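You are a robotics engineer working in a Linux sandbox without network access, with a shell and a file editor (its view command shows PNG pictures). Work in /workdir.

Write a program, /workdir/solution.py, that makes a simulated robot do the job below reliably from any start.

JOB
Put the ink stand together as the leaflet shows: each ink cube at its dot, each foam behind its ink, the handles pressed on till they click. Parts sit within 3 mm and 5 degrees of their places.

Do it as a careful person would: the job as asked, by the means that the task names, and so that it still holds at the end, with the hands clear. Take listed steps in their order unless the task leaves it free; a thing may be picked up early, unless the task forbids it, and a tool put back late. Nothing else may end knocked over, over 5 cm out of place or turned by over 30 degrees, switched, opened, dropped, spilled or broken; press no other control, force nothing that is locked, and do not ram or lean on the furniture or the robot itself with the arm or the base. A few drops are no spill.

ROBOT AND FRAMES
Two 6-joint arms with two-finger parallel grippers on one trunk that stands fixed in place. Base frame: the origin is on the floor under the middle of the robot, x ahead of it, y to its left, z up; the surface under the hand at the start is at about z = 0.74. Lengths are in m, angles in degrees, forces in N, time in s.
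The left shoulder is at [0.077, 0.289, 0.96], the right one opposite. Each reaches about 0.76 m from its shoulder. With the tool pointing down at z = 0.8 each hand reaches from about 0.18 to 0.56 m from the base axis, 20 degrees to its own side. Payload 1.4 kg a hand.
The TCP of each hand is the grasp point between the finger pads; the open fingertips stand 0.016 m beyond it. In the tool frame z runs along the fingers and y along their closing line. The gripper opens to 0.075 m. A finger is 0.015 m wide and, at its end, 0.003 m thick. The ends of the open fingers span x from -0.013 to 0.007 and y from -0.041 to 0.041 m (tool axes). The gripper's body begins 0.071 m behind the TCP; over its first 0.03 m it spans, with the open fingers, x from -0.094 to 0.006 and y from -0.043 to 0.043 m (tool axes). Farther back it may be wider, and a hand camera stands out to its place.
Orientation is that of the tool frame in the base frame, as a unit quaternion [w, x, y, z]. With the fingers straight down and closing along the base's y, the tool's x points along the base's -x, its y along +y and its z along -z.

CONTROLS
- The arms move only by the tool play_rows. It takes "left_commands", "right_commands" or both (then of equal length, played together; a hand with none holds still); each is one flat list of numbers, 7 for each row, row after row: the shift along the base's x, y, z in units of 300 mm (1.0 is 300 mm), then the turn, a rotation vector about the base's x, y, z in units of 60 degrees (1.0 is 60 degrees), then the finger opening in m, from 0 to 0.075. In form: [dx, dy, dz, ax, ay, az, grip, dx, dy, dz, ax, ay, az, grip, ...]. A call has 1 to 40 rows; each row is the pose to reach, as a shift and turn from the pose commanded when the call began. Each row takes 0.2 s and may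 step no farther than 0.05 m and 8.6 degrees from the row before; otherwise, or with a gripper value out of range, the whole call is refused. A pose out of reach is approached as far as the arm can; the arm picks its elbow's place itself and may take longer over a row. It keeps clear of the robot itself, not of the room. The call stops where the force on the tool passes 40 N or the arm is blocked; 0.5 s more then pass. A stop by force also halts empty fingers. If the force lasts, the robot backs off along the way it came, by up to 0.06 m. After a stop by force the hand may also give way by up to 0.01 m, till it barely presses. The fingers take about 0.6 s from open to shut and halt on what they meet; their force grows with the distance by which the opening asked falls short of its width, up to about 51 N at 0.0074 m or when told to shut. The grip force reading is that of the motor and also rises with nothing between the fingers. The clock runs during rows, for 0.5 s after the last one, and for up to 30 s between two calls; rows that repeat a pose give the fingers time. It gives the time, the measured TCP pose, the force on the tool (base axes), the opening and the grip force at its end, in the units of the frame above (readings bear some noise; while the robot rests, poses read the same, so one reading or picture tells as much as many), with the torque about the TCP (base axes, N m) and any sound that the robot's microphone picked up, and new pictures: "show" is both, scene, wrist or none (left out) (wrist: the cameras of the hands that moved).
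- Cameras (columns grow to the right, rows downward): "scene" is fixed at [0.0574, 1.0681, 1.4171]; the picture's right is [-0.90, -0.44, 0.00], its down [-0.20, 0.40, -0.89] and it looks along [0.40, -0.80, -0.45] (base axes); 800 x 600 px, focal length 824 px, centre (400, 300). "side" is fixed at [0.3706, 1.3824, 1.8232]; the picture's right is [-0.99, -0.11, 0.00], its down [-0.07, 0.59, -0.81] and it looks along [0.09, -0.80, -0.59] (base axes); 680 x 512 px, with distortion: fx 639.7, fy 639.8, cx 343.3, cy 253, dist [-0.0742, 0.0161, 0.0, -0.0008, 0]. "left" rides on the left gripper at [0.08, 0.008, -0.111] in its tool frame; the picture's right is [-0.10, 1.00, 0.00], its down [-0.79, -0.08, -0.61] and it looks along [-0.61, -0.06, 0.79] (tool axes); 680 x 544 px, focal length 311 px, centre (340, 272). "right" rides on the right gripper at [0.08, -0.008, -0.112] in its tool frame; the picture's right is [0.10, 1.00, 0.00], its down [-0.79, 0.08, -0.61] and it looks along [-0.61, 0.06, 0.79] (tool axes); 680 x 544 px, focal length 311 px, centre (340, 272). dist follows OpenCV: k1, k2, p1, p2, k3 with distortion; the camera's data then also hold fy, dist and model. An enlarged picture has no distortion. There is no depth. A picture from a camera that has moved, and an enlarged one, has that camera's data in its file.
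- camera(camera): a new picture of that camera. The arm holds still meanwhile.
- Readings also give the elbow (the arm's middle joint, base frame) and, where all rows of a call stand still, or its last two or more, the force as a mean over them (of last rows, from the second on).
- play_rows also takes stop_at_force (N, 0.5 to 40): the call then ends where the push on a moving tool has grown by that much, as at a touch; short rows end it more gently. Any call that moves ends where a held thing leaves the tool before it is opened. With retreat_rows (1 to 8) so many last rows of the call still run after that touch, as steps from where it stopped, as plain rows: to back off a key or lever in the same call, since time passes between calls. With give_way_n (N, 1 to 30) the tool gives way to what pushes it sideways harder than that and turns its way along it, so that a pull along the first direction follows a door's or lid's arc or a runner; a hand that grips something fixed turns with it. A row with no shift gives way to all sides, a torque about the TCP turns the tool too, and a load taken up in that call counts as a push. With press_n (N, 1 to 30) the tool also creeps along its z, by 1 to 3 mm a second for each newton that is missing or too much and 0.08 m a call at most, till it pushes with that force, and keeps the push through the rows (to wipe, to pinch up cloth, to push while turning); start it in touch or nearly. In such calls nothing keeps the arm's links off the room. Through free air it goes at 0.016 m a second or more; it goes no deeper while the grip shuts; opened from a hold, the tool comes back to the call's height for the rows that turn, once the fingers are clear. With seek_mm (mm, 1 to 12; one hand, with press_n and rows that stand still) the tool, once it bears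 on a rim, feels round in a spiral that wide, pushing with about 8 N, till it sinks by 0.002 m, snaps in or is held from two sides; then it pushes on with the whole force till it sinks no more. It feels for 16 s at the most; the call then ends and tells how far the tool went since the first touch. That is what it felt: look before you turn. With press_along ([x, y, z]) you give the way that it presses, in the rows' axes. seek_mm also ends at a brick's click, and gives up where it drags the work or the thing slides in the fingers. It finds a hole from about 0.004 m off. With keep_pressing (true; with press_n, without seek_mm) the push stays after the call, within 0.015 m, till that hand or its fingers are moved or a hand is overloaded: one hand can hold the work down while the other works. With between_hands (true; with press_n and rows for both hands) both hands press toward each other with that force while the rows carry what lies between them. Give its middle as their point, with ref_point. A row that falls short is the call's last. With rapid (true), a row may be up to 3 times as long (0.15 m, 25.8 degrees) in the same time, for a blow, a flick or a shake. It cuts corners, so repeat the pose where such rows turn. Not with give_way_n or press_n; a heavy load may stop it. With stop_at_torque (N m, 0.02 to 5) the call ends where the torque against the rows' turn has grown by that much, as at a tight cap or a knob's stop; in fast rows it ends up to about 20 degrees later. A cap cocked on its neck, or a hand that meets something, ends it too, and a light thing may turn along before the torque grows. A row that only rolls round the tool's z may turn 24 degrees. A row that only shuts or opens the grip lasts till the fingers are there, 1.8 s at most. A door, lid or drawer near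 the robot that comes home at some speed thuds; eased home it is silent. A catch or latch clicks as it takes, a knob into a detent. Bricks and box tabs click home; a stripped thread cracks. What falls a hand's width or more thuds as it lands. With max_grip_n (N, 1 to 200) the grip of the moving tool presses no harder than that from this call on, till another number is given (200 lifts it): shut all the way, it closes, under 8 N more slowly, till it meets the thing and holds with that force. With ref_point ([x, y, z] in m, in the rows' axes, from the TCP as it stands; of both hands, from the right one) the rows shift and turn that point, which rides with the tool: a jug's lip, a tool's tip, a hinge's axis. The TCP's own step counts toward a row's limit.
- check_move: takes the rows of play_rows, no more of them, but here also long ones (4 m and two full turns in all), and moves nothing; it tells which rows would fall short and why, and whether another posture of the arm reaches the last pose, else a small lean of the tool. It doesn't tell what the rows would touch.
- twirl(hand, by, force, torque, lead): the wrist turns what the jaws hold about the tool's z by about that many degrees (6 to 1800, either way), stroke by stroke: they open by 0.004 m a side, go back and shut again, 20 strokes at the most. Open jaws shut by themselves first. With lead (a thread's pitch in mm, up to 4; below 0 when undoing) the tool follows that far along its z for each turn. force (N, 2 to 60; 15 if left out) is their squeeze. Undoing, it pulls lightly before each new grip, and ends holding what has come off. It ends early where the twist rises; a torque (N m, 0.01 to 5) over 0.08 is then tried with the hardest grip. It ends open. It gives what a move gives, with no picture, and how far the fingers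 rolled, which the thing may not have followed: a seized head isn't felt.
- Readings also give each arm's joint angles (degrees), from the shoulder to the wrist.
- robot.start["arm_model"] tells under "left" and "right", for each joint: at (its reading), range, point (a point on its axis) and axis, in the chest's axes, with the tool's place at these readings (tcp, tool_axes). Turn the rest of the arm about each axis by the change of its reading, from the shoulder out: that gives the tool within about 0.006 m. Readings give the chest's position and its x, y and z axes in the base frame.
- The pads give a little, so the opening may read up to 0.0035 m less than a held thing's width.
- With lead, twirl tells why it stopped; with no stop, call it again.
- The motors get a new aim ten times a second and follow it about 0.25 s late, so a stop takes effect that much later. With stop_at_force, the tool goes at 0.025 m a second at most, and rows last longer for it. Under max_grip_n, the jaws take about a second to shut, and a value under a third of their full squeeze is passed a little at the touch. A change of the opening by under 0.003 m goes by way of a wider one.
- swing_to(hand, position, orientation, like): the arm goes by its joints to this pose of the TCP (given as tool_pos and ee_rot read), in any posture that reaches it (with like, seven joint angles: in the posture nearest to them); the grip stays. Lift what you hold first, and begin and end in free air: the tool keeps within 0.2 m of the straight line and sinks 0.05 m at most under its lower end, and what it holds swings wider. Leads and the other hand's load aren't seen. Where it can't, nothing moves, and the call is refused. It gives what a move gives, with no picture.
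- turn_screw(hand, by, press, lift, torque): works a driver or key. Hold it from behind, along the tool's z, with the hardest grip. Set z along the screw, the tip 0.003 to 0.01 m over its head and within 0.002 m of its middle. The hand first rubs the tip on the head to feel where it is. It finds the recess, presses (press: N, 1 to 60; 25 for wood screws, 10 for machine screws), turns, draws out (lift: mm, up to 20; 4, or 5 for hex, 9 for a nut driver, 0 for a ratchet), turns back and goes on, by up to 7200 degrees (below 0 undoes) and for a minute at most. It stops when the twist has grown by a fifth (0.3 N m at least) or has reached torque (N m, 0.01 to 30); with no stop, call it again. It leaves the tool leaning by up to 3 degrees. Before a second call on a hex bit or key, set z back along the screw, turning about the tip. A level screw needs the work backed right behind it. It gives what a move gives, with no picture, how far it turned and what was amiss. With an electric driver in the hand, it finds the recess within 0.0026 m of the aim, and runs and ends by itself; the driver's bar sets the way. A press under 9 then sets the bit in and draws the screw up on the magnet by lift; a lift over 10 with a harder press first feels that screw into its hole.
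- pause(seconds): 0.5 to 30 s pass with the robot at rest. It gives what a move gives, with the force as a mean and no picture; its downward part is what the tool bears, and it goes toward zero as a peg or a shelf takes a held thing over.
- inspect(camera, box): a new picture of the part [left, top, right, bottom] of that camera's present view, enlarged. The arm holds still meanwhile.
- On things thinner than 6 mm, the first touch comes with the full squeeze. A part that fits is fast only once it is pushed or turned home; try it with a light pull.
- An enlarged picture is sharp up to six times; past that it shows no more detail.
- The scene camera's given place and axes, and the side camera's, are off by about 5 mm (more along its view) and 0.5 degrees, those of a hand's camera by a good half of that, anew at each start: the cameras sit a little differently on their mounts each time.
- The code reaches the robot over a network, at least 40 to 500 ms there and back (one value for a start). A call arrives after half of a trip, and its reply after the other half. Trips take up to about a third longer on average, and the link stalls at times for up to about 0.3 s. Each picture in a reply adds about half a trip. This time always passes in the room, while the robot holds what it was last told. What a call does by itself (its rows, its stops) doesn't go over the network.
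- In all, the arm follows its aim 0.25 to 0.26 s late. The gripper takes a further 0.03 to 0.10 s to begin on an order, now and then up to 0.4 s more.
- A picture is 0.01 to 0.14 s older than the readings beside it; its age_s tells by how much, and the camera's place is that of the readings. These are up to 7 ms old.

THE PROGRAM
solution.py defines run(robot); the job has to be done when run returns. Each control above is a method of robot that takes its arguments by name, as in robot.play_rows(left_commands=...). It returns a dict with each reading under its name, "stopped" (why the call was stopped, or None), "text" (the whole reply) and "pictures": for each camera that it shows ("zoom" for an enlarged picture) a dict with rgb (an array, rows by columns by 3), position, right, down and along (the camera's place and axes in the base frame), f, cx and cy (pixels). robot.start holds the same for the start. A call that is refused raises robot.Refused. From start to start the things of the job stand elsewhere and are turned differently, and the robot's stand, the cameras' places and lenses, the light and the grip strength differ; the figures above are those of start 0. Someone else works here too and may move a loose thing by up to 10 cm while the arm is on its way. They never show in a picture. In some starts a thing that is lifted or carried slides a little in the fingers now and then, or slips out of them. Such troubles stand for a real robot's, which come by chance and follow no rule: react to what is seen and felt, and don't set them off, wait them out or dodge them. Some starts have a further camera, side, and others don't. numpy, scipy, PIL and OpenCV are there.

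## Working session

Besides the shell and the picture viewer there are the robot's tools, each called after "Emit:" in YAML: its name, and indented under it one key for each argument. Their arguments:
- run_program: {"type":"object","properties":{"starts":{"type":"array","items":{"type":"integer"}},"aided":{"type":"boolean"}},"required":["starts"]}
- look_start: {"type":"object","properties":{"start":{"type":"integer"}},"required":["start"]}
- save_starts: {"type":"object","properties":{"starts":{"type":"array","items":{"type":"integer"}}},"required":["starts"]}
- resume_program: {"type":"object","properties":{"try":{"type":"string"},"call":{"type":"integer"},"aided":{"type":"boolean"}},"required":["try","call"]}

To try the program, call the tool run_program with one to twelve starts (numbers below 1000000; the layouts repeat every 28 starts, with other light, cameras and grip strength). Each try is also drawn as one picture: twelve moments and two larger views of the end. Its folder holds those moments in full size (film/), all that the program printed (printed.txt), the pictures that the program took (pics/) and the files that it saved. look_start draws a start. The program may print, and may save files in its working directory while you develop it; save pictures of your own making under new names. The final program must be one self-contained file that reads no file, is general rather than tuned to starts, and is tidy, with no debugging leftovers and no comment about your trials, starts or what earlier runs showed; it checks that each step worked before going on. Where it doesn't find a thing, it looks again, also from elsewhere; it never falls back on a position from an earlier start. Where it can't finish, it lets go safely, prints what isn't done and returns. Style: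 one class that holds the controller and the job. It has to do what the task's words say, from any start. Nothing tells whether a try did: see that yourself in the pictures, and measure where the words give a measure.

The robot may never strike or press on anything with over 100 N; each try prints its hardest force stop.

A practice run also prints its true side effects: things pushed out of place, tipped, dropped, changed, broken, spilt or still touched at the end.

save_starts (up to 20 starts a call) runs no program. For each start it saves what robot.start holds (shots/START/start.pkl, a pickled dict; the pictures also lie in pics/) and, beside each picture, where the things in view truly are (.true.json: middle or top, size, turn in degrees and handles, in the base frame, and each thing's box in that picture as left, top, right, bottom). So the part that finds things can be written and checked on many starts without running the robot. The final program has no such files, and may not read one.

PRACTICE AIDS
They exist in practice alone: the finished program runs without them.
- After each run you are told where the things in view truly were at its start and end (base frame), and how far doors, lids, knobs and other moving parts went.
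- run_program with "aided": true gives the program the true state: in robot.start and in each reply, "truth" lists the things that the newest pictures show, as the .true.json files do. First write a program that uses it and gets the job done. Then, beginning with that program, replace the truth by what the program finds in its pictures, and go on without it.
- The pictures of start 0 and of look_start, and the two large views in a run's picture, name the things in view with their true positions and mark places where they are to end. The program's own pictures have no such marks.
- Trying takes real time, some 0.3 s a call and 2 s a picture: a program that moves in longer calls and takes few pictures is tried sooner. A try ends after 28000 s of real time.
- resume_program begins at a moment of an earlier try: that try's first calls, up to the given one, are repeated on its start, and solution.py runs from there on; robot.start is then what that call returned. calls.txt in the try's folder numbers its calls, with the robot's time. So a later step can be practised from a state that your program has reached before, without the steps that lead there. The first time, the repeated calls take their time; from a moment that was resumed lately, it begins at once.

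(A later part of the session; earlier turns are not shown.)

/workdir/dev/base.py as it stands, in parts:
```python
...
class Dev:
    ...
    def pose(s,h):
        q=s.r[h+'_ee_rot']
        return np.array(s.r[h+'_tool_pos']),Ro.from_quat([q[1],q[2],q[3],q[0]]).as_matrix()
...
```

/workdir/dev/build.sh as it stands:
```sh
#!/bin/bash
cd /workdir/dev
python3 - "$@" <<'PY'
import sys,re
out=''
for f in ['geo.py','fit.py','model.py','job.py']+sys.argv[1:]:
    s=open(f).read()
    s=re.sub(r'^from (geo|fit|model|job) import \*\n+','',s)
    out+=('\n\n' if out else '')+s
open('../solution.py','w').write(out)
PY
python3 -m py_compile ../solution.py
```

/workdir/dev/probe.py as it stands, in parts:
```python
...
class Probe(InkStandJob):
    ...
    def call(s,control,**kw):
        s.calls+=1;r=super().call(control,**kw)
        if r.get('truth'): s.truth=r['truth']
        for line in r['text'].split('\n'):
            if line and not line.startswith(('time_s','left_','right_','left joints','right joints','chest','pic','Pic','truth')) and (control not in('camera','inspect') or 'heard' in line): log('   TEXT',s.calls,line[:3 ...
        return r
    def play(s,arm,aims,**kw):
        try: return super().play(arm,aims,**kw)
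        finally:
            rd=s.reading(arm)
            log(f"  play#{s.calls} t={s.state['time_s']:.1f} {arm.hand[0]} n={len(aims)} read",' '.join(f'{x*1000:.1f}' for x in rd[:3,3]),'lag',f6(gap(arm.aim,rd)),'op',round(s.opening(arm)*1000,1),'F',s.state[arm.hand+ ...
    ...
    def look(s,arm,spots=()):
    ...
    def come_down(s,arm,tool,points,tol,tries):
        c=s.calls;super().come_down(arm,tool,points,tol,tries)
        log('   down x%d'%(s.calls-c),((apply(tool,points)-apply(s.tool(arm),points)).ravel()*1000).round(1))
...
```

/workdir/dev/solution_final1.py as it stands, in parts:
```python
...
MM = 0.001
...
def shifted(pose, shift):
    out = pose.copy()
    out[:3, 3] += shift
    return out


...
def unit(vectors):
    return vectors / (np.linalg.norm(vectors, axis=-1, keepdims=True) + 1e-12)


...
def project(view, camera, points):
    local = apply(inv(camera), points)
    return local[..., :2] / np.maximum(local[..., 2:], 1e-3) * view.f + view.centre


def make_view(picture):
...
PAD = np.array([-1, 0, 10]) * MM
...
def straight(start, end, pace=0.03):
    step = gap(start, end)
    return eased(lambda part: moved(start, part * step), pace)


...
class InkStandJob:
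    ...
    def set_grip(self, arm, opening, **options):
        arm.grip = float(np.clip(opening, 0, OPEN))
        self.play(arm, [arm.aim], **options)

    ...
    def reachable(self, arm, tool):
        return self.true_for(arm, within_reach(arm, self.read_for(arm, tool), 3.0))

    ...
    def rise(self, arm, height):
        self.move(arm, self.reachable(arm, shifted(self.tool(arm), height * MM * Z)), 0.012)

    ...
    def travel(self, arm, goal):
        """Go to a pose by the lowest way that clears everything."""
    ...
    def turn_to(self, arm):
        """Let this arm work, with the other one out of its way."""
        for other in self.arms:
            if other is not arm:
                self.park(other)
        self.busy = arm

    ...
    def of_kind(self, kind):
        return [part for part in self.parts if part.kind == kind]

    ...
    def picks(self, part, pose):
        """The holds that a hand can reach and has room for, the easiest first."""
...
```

```bash
cd /workdir/runs; sed -i "s/r'-?\\\\d+\\\\.\\\\d+'/r'-?\\\\d+\\\\.\\\\d*'/" ../dev/t50.py; grep findall ../dev/t50.py; python3 ../dev/t50.py 029 030
```

```text
def nums(s): return np.array([float(x) for x in re.findall(r'-?\d+\.\d*',s)])
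at down | push read | surprise | off | ease | open | end-off
('cube', 'r') 69
   [0.11 0.03] [0.13 0.06] [-0.22  0.31] [0.54 0.33] [ 0.1  -0.04] [0.14 0.1 ] [-0.13 -0.06]
   [0.39 0.41] [0.53 0.53] [0.46 0.49] [0.45 0.44] [0.44 0.44] [0.43 0.53] [0.5 0.4]
('cube', 'l') 2
   [0.4 0.1] [ 0.4 -0.3] [-0.05  0.65] [1.4 0.4] [-0.25  0.15] [ 0.2  -0.35] [-1.55 -1.  ]
   [0.2 0.5] [0.  0.2] [0.35 0.25] [0.  0.4] [0.25 0.85] [0.2  0.35] [0.05 0.3 ]
('upright', 'l') 35
   [-0.03  0.07] [0.06 0.08] [-0.14 -0.41] [-0.17 -0.13] [0.13 0.19] [-0.05 -0.09] [ 0.06 -0.06]
   [0.39 0.38] [0.51 0.5 ] [0.29 0.4 ] [0.57 0.29] [0.3  0.35] [0.31 0.33] [0.55 0.17]
('bar', 'l') 24
   [-0.03  0.13] [-0.03 -0.22] [ 0.22 -0.52] [-0.23 -0.65] [-0.19  0.12] [0.07 0.08] [-0.03  0.36]
   [0.49 0.32] [0.64 0.91] [0.27 0.42] [0.48 0.89] [0.31 0.56] [0.22 0.43] [0.28 0.88]
('foam', 'l') 3
   [-0.43 -0.1 ] [0.23 0.23] [0.17 0.2 ] [0.17 0.17] [ 0.1  -0.27] [ 0.   -0.53] [-0.37  0.17]
   [0.12 0.22] [0.6  0.37] [0.09 0.16] [0.47 0.26] [0.36 0.49] [0.24 0.59] [1.04 0.21]
('foam', 'r') 69
   [-0.    0.02] [0.43 0.28] [-0.23  0.3 ] [0.3  0.68] [ 0.25 -0.13] [-0.03  0.12] [0.3  0.13]
   [0.42 0.39] [0.5  0.51] [0.35 0.49] [0.5 0.6] [0.46 0.48] [0.45 0.65] [0.5  0.43]
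('handle', 'l') 3
   [-0.23 -0.07] [0.07 0.27] [-0.07 -0.3 ] [-0.03  0.83] [ 0.17 -0.63] [ 0.13 -0.17] [ 0.13 -0.07]
   [0.42 0.33] [0.42 0.24] [0.05 0.29] [1.23 0.29] [0.26 0.12] [0.25 0.12] [0.34 0.12]
('handle', 'r') 49
   [-0.03  0.  ] [0.18 0.15] [-0.01  0.01] [0.4 1. ] [ 0.16 -0.23] [-0.03 -0.  ] [0.34 0.11]
   [0.34 0.31] [0.54 0.47] [0.39 0.42] [0.73 0.47] [0.38 0.47] [0.27 0.38] [0.37 0.25]
('upright', 'r') 11
   [0.08 0.1 ] [-0.34 -0.25] [ 0.25 -0.29] [-0.26 -0.54] [-0.11  0.28] [-0.19 -0.07] [-0.01  0.08]
   [0.48 0.33] [0.67 0.46] [0.23 0.31] [1.09 0.17] [0.43 0.49] [0.41 0.38] [1.27 0.19]
```

```bash
cd /workdir/dev; cat > x10.py <<'E'
class Play(Probe):
    def measure(s,tag):
        r=s.call('inspect',camera='scene',box=s.box)
        T=r['truth']['things'] if isinstance(r['truth'],dict) else r['truth']
        print(tag,r['pictures']['zoom']['f'],[(t['name'][:9],t['centre'][:2],t['box']) for t in T if t['name'] in('mint green blending foam','well bar','mint green ink cube')])
    def check_stand(s):
        super().check_stand()
        part=max(s.of_kind('dauber'),key=lambda p:p.pose[1,3])
        v=make_view(s.call('camera',camera='scene')['pictures']['scene'])
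        c=project(v,v.told,part.pose[:3,3]-0.02*Z);s.box=[int(c[0]-67),int(c[1]-50),int(c[0]+67),int(c[1]+50)]
        s.measure('rest')
        pick=[p for p in s.picks(part,part.pose) if p.arm.hand=='right'][0];arm=pick.arm
        s.turn_to(arm);arm.grip=0.05
        s.travel(arm,s.reachable(arm,shifted(pick.tool,0.045*Z)));s.look(arm)
        s.come_down(arm,pick.tool,PAD,1,3);s.set_grip(arm,0,max_grip_n=40);s.play(arm,[arm.aim]*2)
        home=arm.aim
        for d in [(1,1),(-1,-1),(1,0),(-1,0),(1,-1),(-1,1),(0,1),(0,-1),(1,1),(-1,-1)]:
            aim=shifted(home,5*MM*unit(np.array([*d,0.])));s.play(arm,straight(arm.aim,aim,0.003)+[aim]);s.measure(str(d))
        s.play(arm,straight(arm.aim,home,0.003));s.set_grip(arm,0.05,max_grip_n=200);s.rise(arm,50)
        return True
def run(robot):
    Play(robot).run()
E
./build.sh probe.py x10.py
```

```text
(no output)
```

Emit:
run_program:
  starts: [146]
  aided: true

```text
start 146: the program crashed; ended at 555 s after 438 calls; force stops 0; side effects: none; picture: runs/031_start146/film.png
truly, at the start (base frame, m): beech upright middle [0.49, 0.245, 0.785], turned -90.0 degrees; beech upright middle [0.49, 0.325, 0.785], turned -90.0 degrees; well bar middle [0.605, 0.277, 0.765], turned -90.0 degrees; mint green ink cube middle [0.47, -0.198, 0.76], turned -90.0 degrees; mint green blending foam middle [0.55, -0.273, 0.756], turned -163.0 degrees; teal ink cube middle [0.47, -0.266, 0.76], turned -90.0 degrees; teal blending foam middle [0.535, -0.13, 0.756], turned -90.0 degrees; blue ink cube middle [0.47, -0.13, 0.76], turned -90.0 degrees; blue blending foam middle [0.535, -0.198, 0.756], turned -90.0 degrees; beech handle middle [0.6, -0.13, 0.78], turned -90.0 degrees; beech handle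 middle [0.6, -0.181, 0.78], turned -27.0 degrees; beech handle middle [0.6, -0.266, 0.78], turned -90.0 degrees; ink stand base middle [0.492, 0.045, 0.76], turned -90.0 degrees; ink project board middle [0.565, 0.045, 0.751], turned -90.0 degrees
truly, at the end (base frame, m): beech upright middle [0.528, -0.057, 0.793], turned -90.0 degrees; beech upright middle [0.528, 0.147, 0.793], turned -90.0 degrees; well bar middle [0.528, 0.045, 0.822], turned -90.0 degrees; mint green ink cube middle [0.459, 0.106, 0.772], turned -90.0 degrees; mint green blending foam middle [0.529, 0.107, 0.83], turned -134.0 degrees; teal ink cube middle [0.461, 0.045, 0.772], turned -90.0 degrees; teal blending foam middle [0.529, 0.046, 0.83], turned -33.0 degrees; blue ink cube middle [0.46, -0.015, 0.772], turned -90.0 degrees; blue blending foam middle [0.528, -0.016, 0.83], turned -89.0 degrees; beech handle middle [0.529, 0.107, 0.87], turned -44.0 degrees; beech handle middle [0.529, 0.046, 0.87], turned -12.0 degrees; beech handle middle [0.528, -0.016, 0.87], turned -90.0 degrees; ink stand base middle [0.492, 0.045, 0.76], turned -90.0 degrees; ink project board middle [0.565, 0.045, 0.751], turned -90.0 degrees; teal tea towel middle [0.507, 0.557, 0.749], its own corners [[0.405, 0.679, 0.741], [0.416, 0.435, 0.741], [0.596, 0.432, 0.742], [0.607, 0.677, 0.741]], 53% lying open; ink stand leaflet middle [0.863, -0.02, 0.873], turned -89.0 degrees
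Traceback (most recent call last):
  File "solution.py", line 1901, in run
    Play(robot).run()
    ~~~~~~~~~~~~~~~^^
  File "solution.py", line 1765, in run
    if not self.check_stand():
           ~~~~~~~~~~~~~~~~^^
  File "solution.py", line 1890, in check_stand
    s.measure('rest')
    ~~~~~~~~~^^^^^^^^
  File "solution.py", line 1884, in measure
    print(tag,r['pictures']['zoom']['f'],[(t['name'][:9],t['centre'][:2],t['box']) for t in T if t['name'] in('mint green blending foam','well bar','mint green ink cube')])
                                                                         ~^^^^^^^
KeyError: 'box'
```

```bash
cd /workdir/dev; sed -i "s/,t\['box'\]) for/) for/; s/^        T=r\['truth'\]/        s.k=getattr(s,'k',0)+1;cv2.imwrite(f'M{s.k:02d}.png',r['pictures']['zoom']['rgb'][...,::-1]);T=r['truth']/" x10.py; ./build.sh probe.py x10.py
```

```text
(no output)
```

Emit:
run_program:
  starts: [146]
  aided: true

```text
start 146: the program ran to its end; ended at 564 s after 448 calls; force stops 0; side effects: none; picture: runs/032_start146/film.png
truly, at the start (base frame, m): beech upright middle [0.49, 0.245, 0.785], turned -90.0 degrees; beech upright middle [0.49, 0.325, 0.785], turned -90.0 degrees; well bar middle [0.605, 0.277, 0.765], turned -90.0 degrees; mint green ink cube middle [0.47, -0.198, 0.76], turned -90.0 degrees; mint green blending foam middle [0.55, -0.273, 0.756], turned -163.0 degrees; teal ink cube middle [0.47, -0.266, 0.76], turned -90.0 degrees; teal blending foam middle [0.535, -0.13, 0.756], turned -90.0 degrees; blue ink cube middle [0.47, -0.13, 0.76], turned -90.0 degrees; blue blending foam middle [0.535, -0.198, 0.756], turned -90.0 degrees; beech handle middle [0.6, -0.13, 0.78], turned -90.0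 degrees; beech handle middle [0.6, -0.181, 0.78], turned -27.0 degrees; beech handle middle [0.6, -0.266, 0.78], turned -90.0 degrees; ink stand base middle [0.492, 0.045, 0.76], turned -90.0 degrees; ink project board middle [0.565, 0.045, 0.751], turned -90.0 degrees
truly, at the end (base frame, m): beech upright middle [0.527, -0.057, 0.793], turned -90.0 degrees; beech upright middle [0.527, 0.148, 0.794], turned -90.0 degrees; well bar middle [0.527, 0.046, 0.822], turned -90.0 degrees; mint green ink cube middle [0.46, 0.105, 0.772], turned -90.0 degrees; mint green blending foam middle [0.527, 0.104, 0.831], turned -133.0 degrees; teal ink cube middle [0.46, 0.045, 0.772], turned -89.0 degrees; teal blending foam middle [0.528, 0.047, 0.831], turned -105.0 degrees; blue ink cube middle [0.46, -0.015, 0.772], turned -90.0 degrees; blue blending foam middle [0.526, -0.014, 0.83], turned -88.0 degrees; beech handle middle [0.527, 0.104, 0.87], turned -45.0 degrees; beech handle middle [0.528, 0.047, 0.87], turned 3.0 degrees; beech handle middle [0.526, -0.014, 0.87], turned -90.0 degrees; teal tea towel middle [0.507, 0.557, 0.749], its own corners [[0.405, 0.679, 0.741], [0.416, 0.435, 0.741], [0.596, 0.432, 0.742], [0.607, 0.677, 0.741]], 53% lying open; ink stand base middle [0.492, 0.045, 0.76], turned -90.0 degrees
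Trying again: the cube isn't where it was.
rest 4666.1 [('well bar', [0.527, 0.046]), ('mint gree', [0.459, 0.105]), ('mint gree', [0.528, 0.107])]
(1, 1) 4666.1 [('well bar', [0.527, 0.046]), ('mint gree', [0.46, 0.105]), ('mint gree', [0.528, 0.107])]
(-1, -1) 4666.1 [('well bar', [0.527, 0.046]), ('mint gree', [0.46, 0.105]), ('mint gree', [0.526, 0.105])]
(1, 0) 4666.1 [('well bar', [0.527, 0.046]), ('mint gree', [0.46, 0.105]), ('mint gree', [0.529, 0.105])]
(-1, 0) 4666.1 [('well bar', [0.527, 0.046]), ('mint gree', [0.46, 0.105]), ('mint gree', [0.528, 0.105])]
(1, -1) 4666.1 [('well bar', [0.527, 0.046]), ('mint gree', [0.46, 0.105]), ('mint gree', [0.528, 0.104])]
(-1, 1) 4666.1 [('well bar', [0.527, 0.046]), ('mint gree', [0.46, 0.105]), ('mint gree', [0.527, 0.106])]
(0, 1) 4666.1 [('well bar', [0.527, 0.046]), ('mint gree', [0.46, 0.105]), ('mint gree', [0.528, 0.107])]
(0, -1) 4666.1 [('well bar', [0.527, 0.046]), ('mint gree', [0.46, 0.105]), ('mint gree', [0.528, 0.104])]
(1, 1) 4666.1 [('well bar', [0.527, 0.046]), ('mint gree', [0.46, 0.105]), ('mint gree', [0.529, 0.106])]
(-1, -1) 4666.1 [('well bar', [0.527, 0.046]), ('mint gree', [0.46, 0.105]), ('mint gree', [0.527, 0.104])]
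The ink stand is together.
```

```bash
cd /workdir/runs; grep -n -B14 -A32 "TROUBLE" 030_start144/log.txt | cut -c1-190
```

```text
306- * end foam placed [-0.4 1.6 0.0 | 0.0 0.0 0.0] 0.88 cpu=9
307-ADVANCE foam try 1 call 258 look 59
308-PLAN foam right cost 1.63 yaw -15 lean 30 -> yaw 30 lean 30 w 32  (550.9 -149.7 749.0 | -44.9 0.0 -0.0)
309-  play#259 t=339.5 r n=19 read 548.4 -140.9 806.8 lag [1.0 1.8 3.0 | 0.0 -0.4 0.0] op 50.2 F [-1.3, 0.1, 1.0] 
310-look60 #261 r cpu=0.5 surprise [0.5 1.5 0.5 | -0.0 -0.1 0.1] boa0.96/27 bas0.77/31 upr0.74/48 bar0.78/71 foa0.85/99 foa0.83/63 han0.83/93 han0.85/66 han0.90/45
311-  play#262 t=341.4 r n=3 read 547.5 -143.3 792.7 lag [1.0 1.9 2.9 | -0.1 -0.5 0.1] op 50.2 F [0.2, 0.6, 0.9] 
312-  play#263 t=342.4 r n=2 read 546.9 -143.9 786.2 lag [0.4 1.2 2.4 | -0.1 -0.4 0.1] op 50.2 F [-2.1, 0.6, 1.9] 
313-look61 #264 r cpu=0.3 surprise [0.2 0.0 -0.0 | 0.1 0.0 0.0] boa0.96/25 bas0.76/37 upr0.71/41 bar0.63/50 foa0.71/28 foa0.73/30 han0.92/22 han0.98/9 han0.92/38
314-  play#265 t=344.5 r n=5 read 547.0 -143.9 777.6 lag [0.9 1.1 2.8 | -0.1 -0.5 0.1] op 50.2 F [-0.8, -0.2, 0.3] 
315-   down x1 [-0.4 -0.2 -1.3]
316-  play#266 t=347.0 r n=1 read 546.3 -144.2 775.8 lag [0.2 0.8 1.0 | -0.3 -0.2 0.1] op 31.4 F [-1.2, -1.2, 0.7] {'max_grip_n': 6}
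317-  play#267 t=348.0 r n=2 read 546.3 -144.2 775.8 lag [0.2 0.8 1.0 | -0.3 -0.2 0.1] op 31.4 F [-0.8, -0.8, 1.0] 
318-look62 #269 r cpu=0.3 surprise [0.3 -0.1 -0.4 | 0.0 0.0 -0.0] boa0.84/32 bas0.84/38 upr0.70/37 bar0.66/30 foa0.48/61 foa0.80/65 han0.89/20 han0.75/42 han0.97/41
319-     held foam [-0.0 0.0 -0.0 | 0.0 -0.0 -0.0] (551.2 -150.3 748.6 | -44.9 0.0 0.0) look62
320: * TROUBLE the foam doesn't show in the hand
321- * end foam NOT PLACED [26.6 -194.3 -74.4 | 0.0 0.0 -45.1] 0.48 cpu=2
322-  play#270 t=350.0 r n=4 read 546.4 -144.2 775.8 lag [0.3 0.8 1.0 | -0.3 -0.2 0.1] op 31.4 F [-1.8, -0.1, 0.1] 
323-  play#271 t=351.4 r n=4 read 544.8 -146.1 793.7 lag [-0.9 -0.7 -4.6 | -0.3 0.2 0.1] op 31.4 F [0.1, 0.4, -1.3] 
324-  play#272 t=357.9 r n=27 read 343.6 12.8 781.9 lag [1.8 2.1 1.5 | 0.3 -0.0 0.1] op 31.4 F [0.2, 0.3, 0.7] 
325-look63 #274 r cpu=0.7 surprise [0.4 1.3 1.6 | -0.1 0.1 0.1] boa0.88/89 bas0.83/143 sto0.78/121 cub0.67/15 foa0.93/55 foa0.87/17 han0.63/8 han0.83/27 han0.85/29
326-     held foam [-1.2 -0.6 -0.6 | 3.2 -0.5 -1.9] (351.9 1.9 755.6 | -29.6 -1.7 -2.8) look63
327-  play#275 t=360.7 r n=6 read 342.4 10.2 769.9 lag [1.2 2.2 2.6 | 0.2 -0.5 0.1] op 31.4 F [0.2, 0.3, 1.0] 
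328-   down x1 [-0.  -0.6 -0.6]
329-  play#276 t=362.1 r n=4 read 343.0 10.5 766.8 lag [3.7 4.0 5.5 | 0.6 -1.1 0.1] op 31.4 F [-0.3, -0.3, 1.4] 
330-  play#277 t=363.1 r n=2 read 343.2 10.8 767.1 lag [0.2 0.3 0.3 | 0.1 -0.0 0.1] op 31.4 F [-0.8, -1.5, 1.2] 
331-  play#278 t=364.1 r n=1 read 343.1 11.0 767.2 lag [0.1 0.5 0.4 | 0.1 -0.0 0.1] op 46.4 F [-1.2, -1.1, -0.3] {'max_grip_n': 200}
332-  play#279 t=365.6 r n=5 read 343.0 10.0 787.4 lag [-0.3 -0.7 -3.8 | -0.3 0.2 0.1] op 46.4 F [-0.3, 0.4, -0.5] 
333-look64 #281 r cpu=0.4 surprise [-0.3 -0.5 -0.6 | 0.0 0.0 -0.0] boa0.83/93 bas0.79/147 sto0.78/123 cub0.72/23 cub0.68/11 foa0.90/97 foa0.91/18 han0.85/27 han0.84/30
334-ADVANCE foam try 2 call 281 look 64
335-PLAN foam left cost 0.78 yaw 0 lean 20 -> yaw -15 lean 20 w 32  (350.9 1.1 740.0 | 15.1 0.0 -0.0)
336-  play#282 t=374.0 r n=24 read 270.6 -328.7 950.1 lag [0.6 1.1 0.1 | -0.5 -0.0 0.1] op 46.4 F [0.4, 0.7, 0.4] 
337-  play#283 t=379.4 l n=23 read 345.4 3.2 793.1 lag [-0.8 1.3 1.6 | 0.0 0.3 0.1] op 49.9 F [-1.0, 1.1, 0.2] 
338-look65 #285 l cpu=0.4 surprise [0.5 0.5 -0.3 | 0.1 0.1 0.1] boa0.83/77 bas0.71/109 sto0.84/83 cub0.61/28 foa0.86/101 foa0.85/15 han0.83/31
339-  play#286 t=381.1 l n=2 read 346.9 -0.2 781.3 lag [0.8 -0.8 2.4 | -0.2 0.1 0.2] op 49.9 F [-0.9, 0.6, 1.6] 
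340-  play#287 t=382.1 l n=2 read 345.9 0.2 775.4 lag [-0.2 -0.3 2.5 | -0.1 0.1 0.2] op 49.9 F [-0.6, -0.1, 0.3] 
341-look66 #288 l cpu=0.4 surprise [0.1 -0.1 -0.0 | -0.0 0.0 -0.0] boa0.97/60 bas0.79/93 sto0.78/66 cub0.72/10 foa0.74/29 foa0.85/10 han0.81/28
342-  play#289 t=384.3 l n=5 read 346.0 -0.5 766.6 lag [-0.0 -1.0 2.6 | -0.2 0.1 0.1] op 49.9 F [-0.3, -0.4, 1.2] 
343-  play#290 t=385.9 l n=5 read 346.4 0.2 764.1 lag [0.5 -1.5 1.6 | -0.4 -0.0 0.3] op 49.9 F [-2.1, 2.8, 1.9] 
344-   down x2 [-0.6  0.9  0.6]
345-  play#291 t=387.8 l n=1 read 345.2 1.2 762.9 lag [-0.7 -0.5 0.4 | -0.1 0.1 -0.2] op 31.4 F [-0.5, 0.7, 0.1] {'max_grip_n': 6}
346-  play#292 t=388.8 l n=2 read 345.2 1.2 762.9 lag [-0.7 -0.5 0.4 | -0.1 0.1 -0.2] op 31.4 F [-1.1, 0.8, 0.1] 
347-look67 #294 l cpu=0.4 surprise [-0.0 0.1 -0.0 | -0.0 -0.0 -0.0] boa0.94/63 bas0.75/88 sto0.81/53 foa0.87/59 foa0.88/9 han0.82/22
348-     held foam [-0.6 -0.0 0.2 | -0.5 -1.0 0.2] (351.5 1.4 740.0 | 15.1 -1.1 0.2) look67
349-  play#295 t=391.1 l n=5 read 343.5 4.5 785.8 lag [-1.7 1.7 -3.1 | 0.2 0.5 0.2] op 31.4 F [0.0, -0.6, 0.0] 
350-look68 #297 l cpu=0.4 surprise [-0.7 -0.8 0.2 | 0.1 0.0 0.1] boa0.91/70 bas0.78/133 sto0.81/78 cub0.80/29 cub0.83/19 foa0.92/58 foa0.82/14 han0.81/28
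351-     held foam [-0.2 0.0 0.2 | 0.5 -0.0 -0.2] (348.5 3.7 763.3 | 15.1 -0.6 0.4) look68
352-  play#298 t=395.5 l n=15 read 521.9 45.1 869.4 lag [0.3 -1.0 2.6 | 0.3 -0.3 0.3] op 31.4 F [-0.7, 0.4, -0.3] 
```

```bash
cd /workdir/dev; ./build.sh; cmp ../solution.py solution_final1.py && echo same; cat fit.py; python3 - <<'E'
import ast,re
src=open('/workdir/solution.py').read();t=ast.parse(src)
names=[n.name for n in ast.walk(t) if isinstance(n,(ast.FunctionDef,ast.ClassDef))]
for n in t.body:
    if isinstance(n,ast.Assign):
        names+=[x.id for tg in n.targets for x in ast.walk(tg) if isinstance(x,ast.Name)]
print('unused',[n for n in names if len(re.findall(r'\b'+n+r'\b',src))<2], len(src.splitlines()))
print(re.findall(r'open\(|truth|pickle|imwrite|start \d',src))
E
```

```text
same
from geo import *


# ---------------------------------------------------------------- finding shapes in pictures

def edge_maps(view, blur):
    """For eight directions, how near each pixel lies to an edge that runs that way (0 to 1)."""
    if blur in view.maps:
        return view.maps[blur]
    smooth = cv2.GaussianBlur(view.smooth, (0, 0), 0.8)
    level = smooth.mean(2) + 25
    gx, gy = (cv2.Sobel(smooth, cv2.CV_32F, *order) / 8 for order in ((1, 0), (0, 1)))
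    xx, xy, yy = (gx * gx).sum(2), (gx * gy).sum(2), (gy * gy).sum(2)
    maps = []
    for angle in np.arange(8) * np.pi / 8:
        c, s = float(np.cos(angle)), float(np.sin(angle))
        across = np.sqrt(np.maximum(c * c * xx + 2 * c * s * xy + s * s * yy, 0))
        along = np.sqrt(np.maximum(s * s * xx - 2 * c * s * xy + c * c * yy, 0))
        power = np.maximum(across - 1.2 * along, 0) / level
        power = power ** 2 / (power ** 2 + 0.04 ** 2)
        if blur > 1:
            power = cv2.dilate(power, np.ones((2 * (blur // 2) + 1,) * 2))
        maps.append(cv2.GaussianBlur(power, (0, 0), 0.3 + blur / 2))
    view.maps[blur] = np.pad(np.array(maps), ((0, 0), (1, 1), (1, 1)))
    return view.maps[blur]


def edge_score(maps, pixel, normal):
    """Mean edge evidence of sets of samples; the last but one axis runs over a set."""
    way = np.round(np.arctan2(normal[..., 1], normal[..., 0]) * 8 / np.pi).astype(int) % 8
    column = np.clip(np.round(pixel[..., 0]).astype(int) + 1, 0, maps.shape[2] - 1)
    row = np.clip(np.round(pixel[..., 1]).astype(int) + 1, 0, maps.shape[1] - 1)
    return maps[way, row, column].mean(-1)


def thinned(length, count):
    """Indices of about count samples that lie evenly along the outline in the picture."""
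    run = np.cumsum(np.minimum(length, 12))
    return np.unique(np.searchsorted(run, np.linspace(0, run[-1], count, endpoint=False)))


def rough_cameras(view, camera, rows, swing_deg, shift_mm, count):
    """The best few camera poses near this one that lay the outline on the picture's edges."""
    rows, _, normal, length = image_lines(view, camera, rows)
    if len(rows) < 20:
        return []
    pick = thinned(length, 220)
    local, normal = apply(inv(camera), rows[pick, :3]), normal[pick]
    maps = edge_maps(view, 5)
    swing = np.radians(np.arange(-swing_deg, swing_deg + 0.1, 0.8))
    turns = np.array(list(itertools.product(swing, swing, np.radians([-3, 0, 3]))))
    matrices = Rotation.from_rotvec(turns).as_matrix().astype(np.float32)
    found = []
    for shift in itertools.product(np.array(shift_mm) * MM, repeat=3):
        seen = (local - shift).astype(np.float32) @ matrices
        score = edge_score(maps, seen[..., :2] / seen[..., 2:] * view.f + view.centre, normal)
        found.append((score.max(), camera @ step_pose(np.r_[shift, turns[score.argmax()]])))
    return [pose for _, pose in sorted(found, key=lambda item: -item[0])[:count]]


def fit(views, camera, bodies, others, loose, reaches):
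    """Lay the outlines of bodies on the edges in pictures that were taken from one place.

    loose lists what may move: records with body (an index; None for the camera), axes (the frame
    of its motion), spread (of that motion) and step (the motion to begin with, and the result).
    Bodies that ride go with the camera. Returns the camera and, by body, the pose, how much outline
    is in view (seen) and what share of it lies on an edge (support). firmness is the support
    across the direction in which a shift of the first loose item is least well refuted.
    """
    for item in loose:
        item.step = item.step.copy()
    prior = np.concatenate([item.spread for item in loose]) ** -2.0
    riding = np.array([body.rides for body in bodies])

    def placed():
        motion = {item.body: item.axes @ step_pose(item.step) @ inv(item.axes) for item in loose}
        carry = motion.get(None, np.eye(4))
        things = [at_pose(body, (carry if body.rides else np.eye(4)) @ motion.get(i, np.eye(4)) @ body.pose)
                  for i, body in enumerate([*bodies, *others])]
        return carry, things[:len(bodies)], things[len(bodies):]

    for reach in reaches:
        carry, now, blockers = placed()
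        eye = carry @ camera
        lines = visible_lines(eye, now, blockers)
        slopes, offsets, strengths, scales, owners = [], [], [], [], []
        for view in views:
            rows, pixel, normal, length = image_lines(view, eye, lines)
            if not len(rows):
                continue
            zoom = np.sqrt(view.f / 311)
            offset, strength = edge_offsets(view, pixel, normal, length, rows[:, 10], round(reach * zoom))
            local = apply(inv(eye), rows[:, :3])
            pull = np.c_[normal, -np.sum(normal * local[:, :2], 1) / local[:, 2]] * view.f / local[:, 2:]
            pull = pull @ eye[:3, :3].T
            owner, columns = rows[:, 11].astype(int), []
            for item in loose:
                if item.body is None:
                    axes, share = carry @ item.axes, -1.0 * ~riding[owner]
                else:
                    axes = (carry if riding[item.body] else np.eye(4)) @ shifted(
                        item.axes, item.axes[:3, :3] @ item.step[:3])
                    share = 1.0 * (owner == item.body)
                lever = np.cross(rows[:, :3] - axes[:3, 3], pull)
                columns.append(np.c_[pull @ axes[:3, :3], lever @ axes[:3, :3]] * share[:, None])
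            slopes.append(np.hstack(columns) / zoom)
            offsets.append(offset / zoom)
            strengths.append(strength)
            scales.append(np.clip(length / 6, 0.2, 1))
            owners.append(owner)
        if not slopes:
            return Record(camera=eye, poses=[b.pose for b in now], seen=np.zeros(len(bodies)), firmness=0,
                          support=np.zeros(len(bodies)), covariance=np.diag(1 / prior))
        slope, offset, strength, scale, owner = (
            np.concatenate(part) for part in (slopes, offsets, strengths, scales, owners))
        trust = strength ** 2 / (strength ** 2 + 0.04 ** 2) * (strength > 0.012)
        state = np.concatenate([item.step for item in loose])
        change = np.zeros(len(state))
        for width in np.array([0.6, 0.45, 0.33, 0.25, 0.25]) * reach:
            miss = offset - (slope @ change)[:, None]
            merit = trust * np.sqrt(strength) / (1 + (miss / width) ** 2)
            chosen = (np.arange(len(miss)), merit.argmax(1))
            weight = scale * trust[chosen] / (1 + (miss[chosen] / width) ** 2) ** 2 / max(0.7, width) ** 2
            normal_matrix = slope.T @ (slope * weight[:, None]) + np.diag(prior)
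            change = np.linalg.solve(normal_matrix, slope.T @ (weight * offset[chosen]) - prior * state)
        for k, item in enumerate(loose):
            item.step += change[6 * k:6 * k + 6]
    miss = offset - (slope @ change)[:, None]
    agrees = np.max(trust * (np.abs(miss) < 0.8), 1) > 0.2
    seen = np.bincount(owner, scale, len(bodies))
    carry, now, _ = placed()
    shown, due = (slope[:, :3].T * weight @ slope[:, :3] + np.eye(3) for weight in (agrees * scale, scale))
    return Record(camera=carry @ camera, poses=[body.pose for body in now], seen=seen,
                  firmness=np.linalg.eigvals(np.linalg.solve(due, shown)).real.min(),
                  support=np.bincount(owner, agrees * scale, len(bodies)) / np.maximum(seen, 1e-6),
                  covariance=np.linalg.inv(normal_matrix))


def may_move(body, axes, deviation, step=None):
    return Record(body=body, axes=axes, spread=deviation, step=np.zeros(6) if step is None else step)


def at_pose(item, pose):
    return Record(**{**vars(item), "pose": pose})


def rate_shifts(view, camera, item, others, shifts, blur, count=70):
    """The edge evidence for a body after each of some short shifts."""
    rows, _, normal, length = image_lines(view, camera, visible_lines(camera, [item], others))
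    if length.sum() < 60:
        return np.zeros(len(shifts))
    pick = thinned(length, count)
    local = apply(inv(camera), rows[pick, :3]).astype(np.float32)
    local = local + (shifts @ camera[:3, :3]).astype(np.float32)[:, None]
    pixel = local[..., :2] / np.maximum(local[..., 2:], 1e-3) * np.float32(view.f) + view.centre.astype(np.float32)
    return edge_score(edge_maps(view, blur), pixel, normal[pick])


def grid(first, second, reach, pitch):
    """Shifts that cover a square, spanned by two directions."""
    steps = np.arange(-reach, reach + pitch / 2, pitch)
    return np.array([a * first + b * second for a in steps for b in steps])


def likely_poses(view, camera, item, others, seeds, shifts, blur, count, samples=70):
    """The best few distinct poses of a body among the shifts of some seed poses."""
    rated = []
    for seed in seeds:
        score = rate_shifts(view, camera, at_pose(item, seed), others, shifts, blur, samples)
        rated.append((score.max(), shifted(seed, shifts[score.argmax()])))
    best = []
    for score, pose in sorted(rated, key=lambda entry: -entry[0]):
        steps = [gap(pose, other) for other in best]
        if score > 0.2 and all(np.linalg.norm(s[:3]) > 6 * MM or np.linalg.norm(s[3:]) > 0.35 for s in steps):
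            best.append(pose)
        if len(best) == count:
            break
    return best


def fit_body(views, camera, item, others, deviation, reaches=(5, 3, 2)):
    """Lay one body on the edges in pictures whose camera is known."""
    axes = frame(item.pose[:3, 3])
    result = fit(views, camera, [item], others, [may_move(0, axes, deviation)], reaches)
    return Record(pose=result.poses[0], support=result.support[0], seen=result.seen[0], firmness=result.firmness,
                  merit=merit_of(result.support[0], result.seen[0]))


def pull_in(views, camera, item, others, deviation):
    """Lay a body on the edges from a rough guess, again and again as long as it fits better."""
    best, wide = fit_body(views, camera, item, others, deviation), item.pose
    while best.support > 0.15:
        again = fit_body(views, camera, at_pose(item, wide), others, deviation, (8, 5, 3, 2))
        if again.merit < best.merit + 2:
            break
        best, wide = again, again.pose
    return best


def merit_of(support, seen):
    """The evidence for a pose: outline that shows counts for it, outline that is missing against it."""
    return seen * (support - 0.45)


def colour_at(view, camera, points, others):
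    """The median colour at those of some points that are in view; None if too few are."""
    pixel = project(view, camera, points)
    keep = np.all((pixel > 1) & (pixel < np.array(view.rgb.shape[1::-1]) - 2), 1)
    for item in others:
        back = inv(item.pose)
        for piece in item.shape.solids:
            keep &= ~hidden(apply(back, points), apply(back, camera[:3, 3]), piece.planes, item.blind)
    if keep.sum() < 3:
        return None
    return np.median(sample(view.smooth, pixel[None, keep])[0], axis=0)


def hue_of(colour):
    red, green, blue = colour
    return np.degrees(np.arctan2(np.sqrt(3) * (green - blue), 2 * red - green - blue)) % 360


def is_inky(colour):
    """Whether a colour lies between green and blue, unlike the wood and the table."""
    return colour is not None and (colour[1:].max() - colour[0]) / (colour.max() + 10) > 0.17
unused ['__init__'] 1777
[]
```

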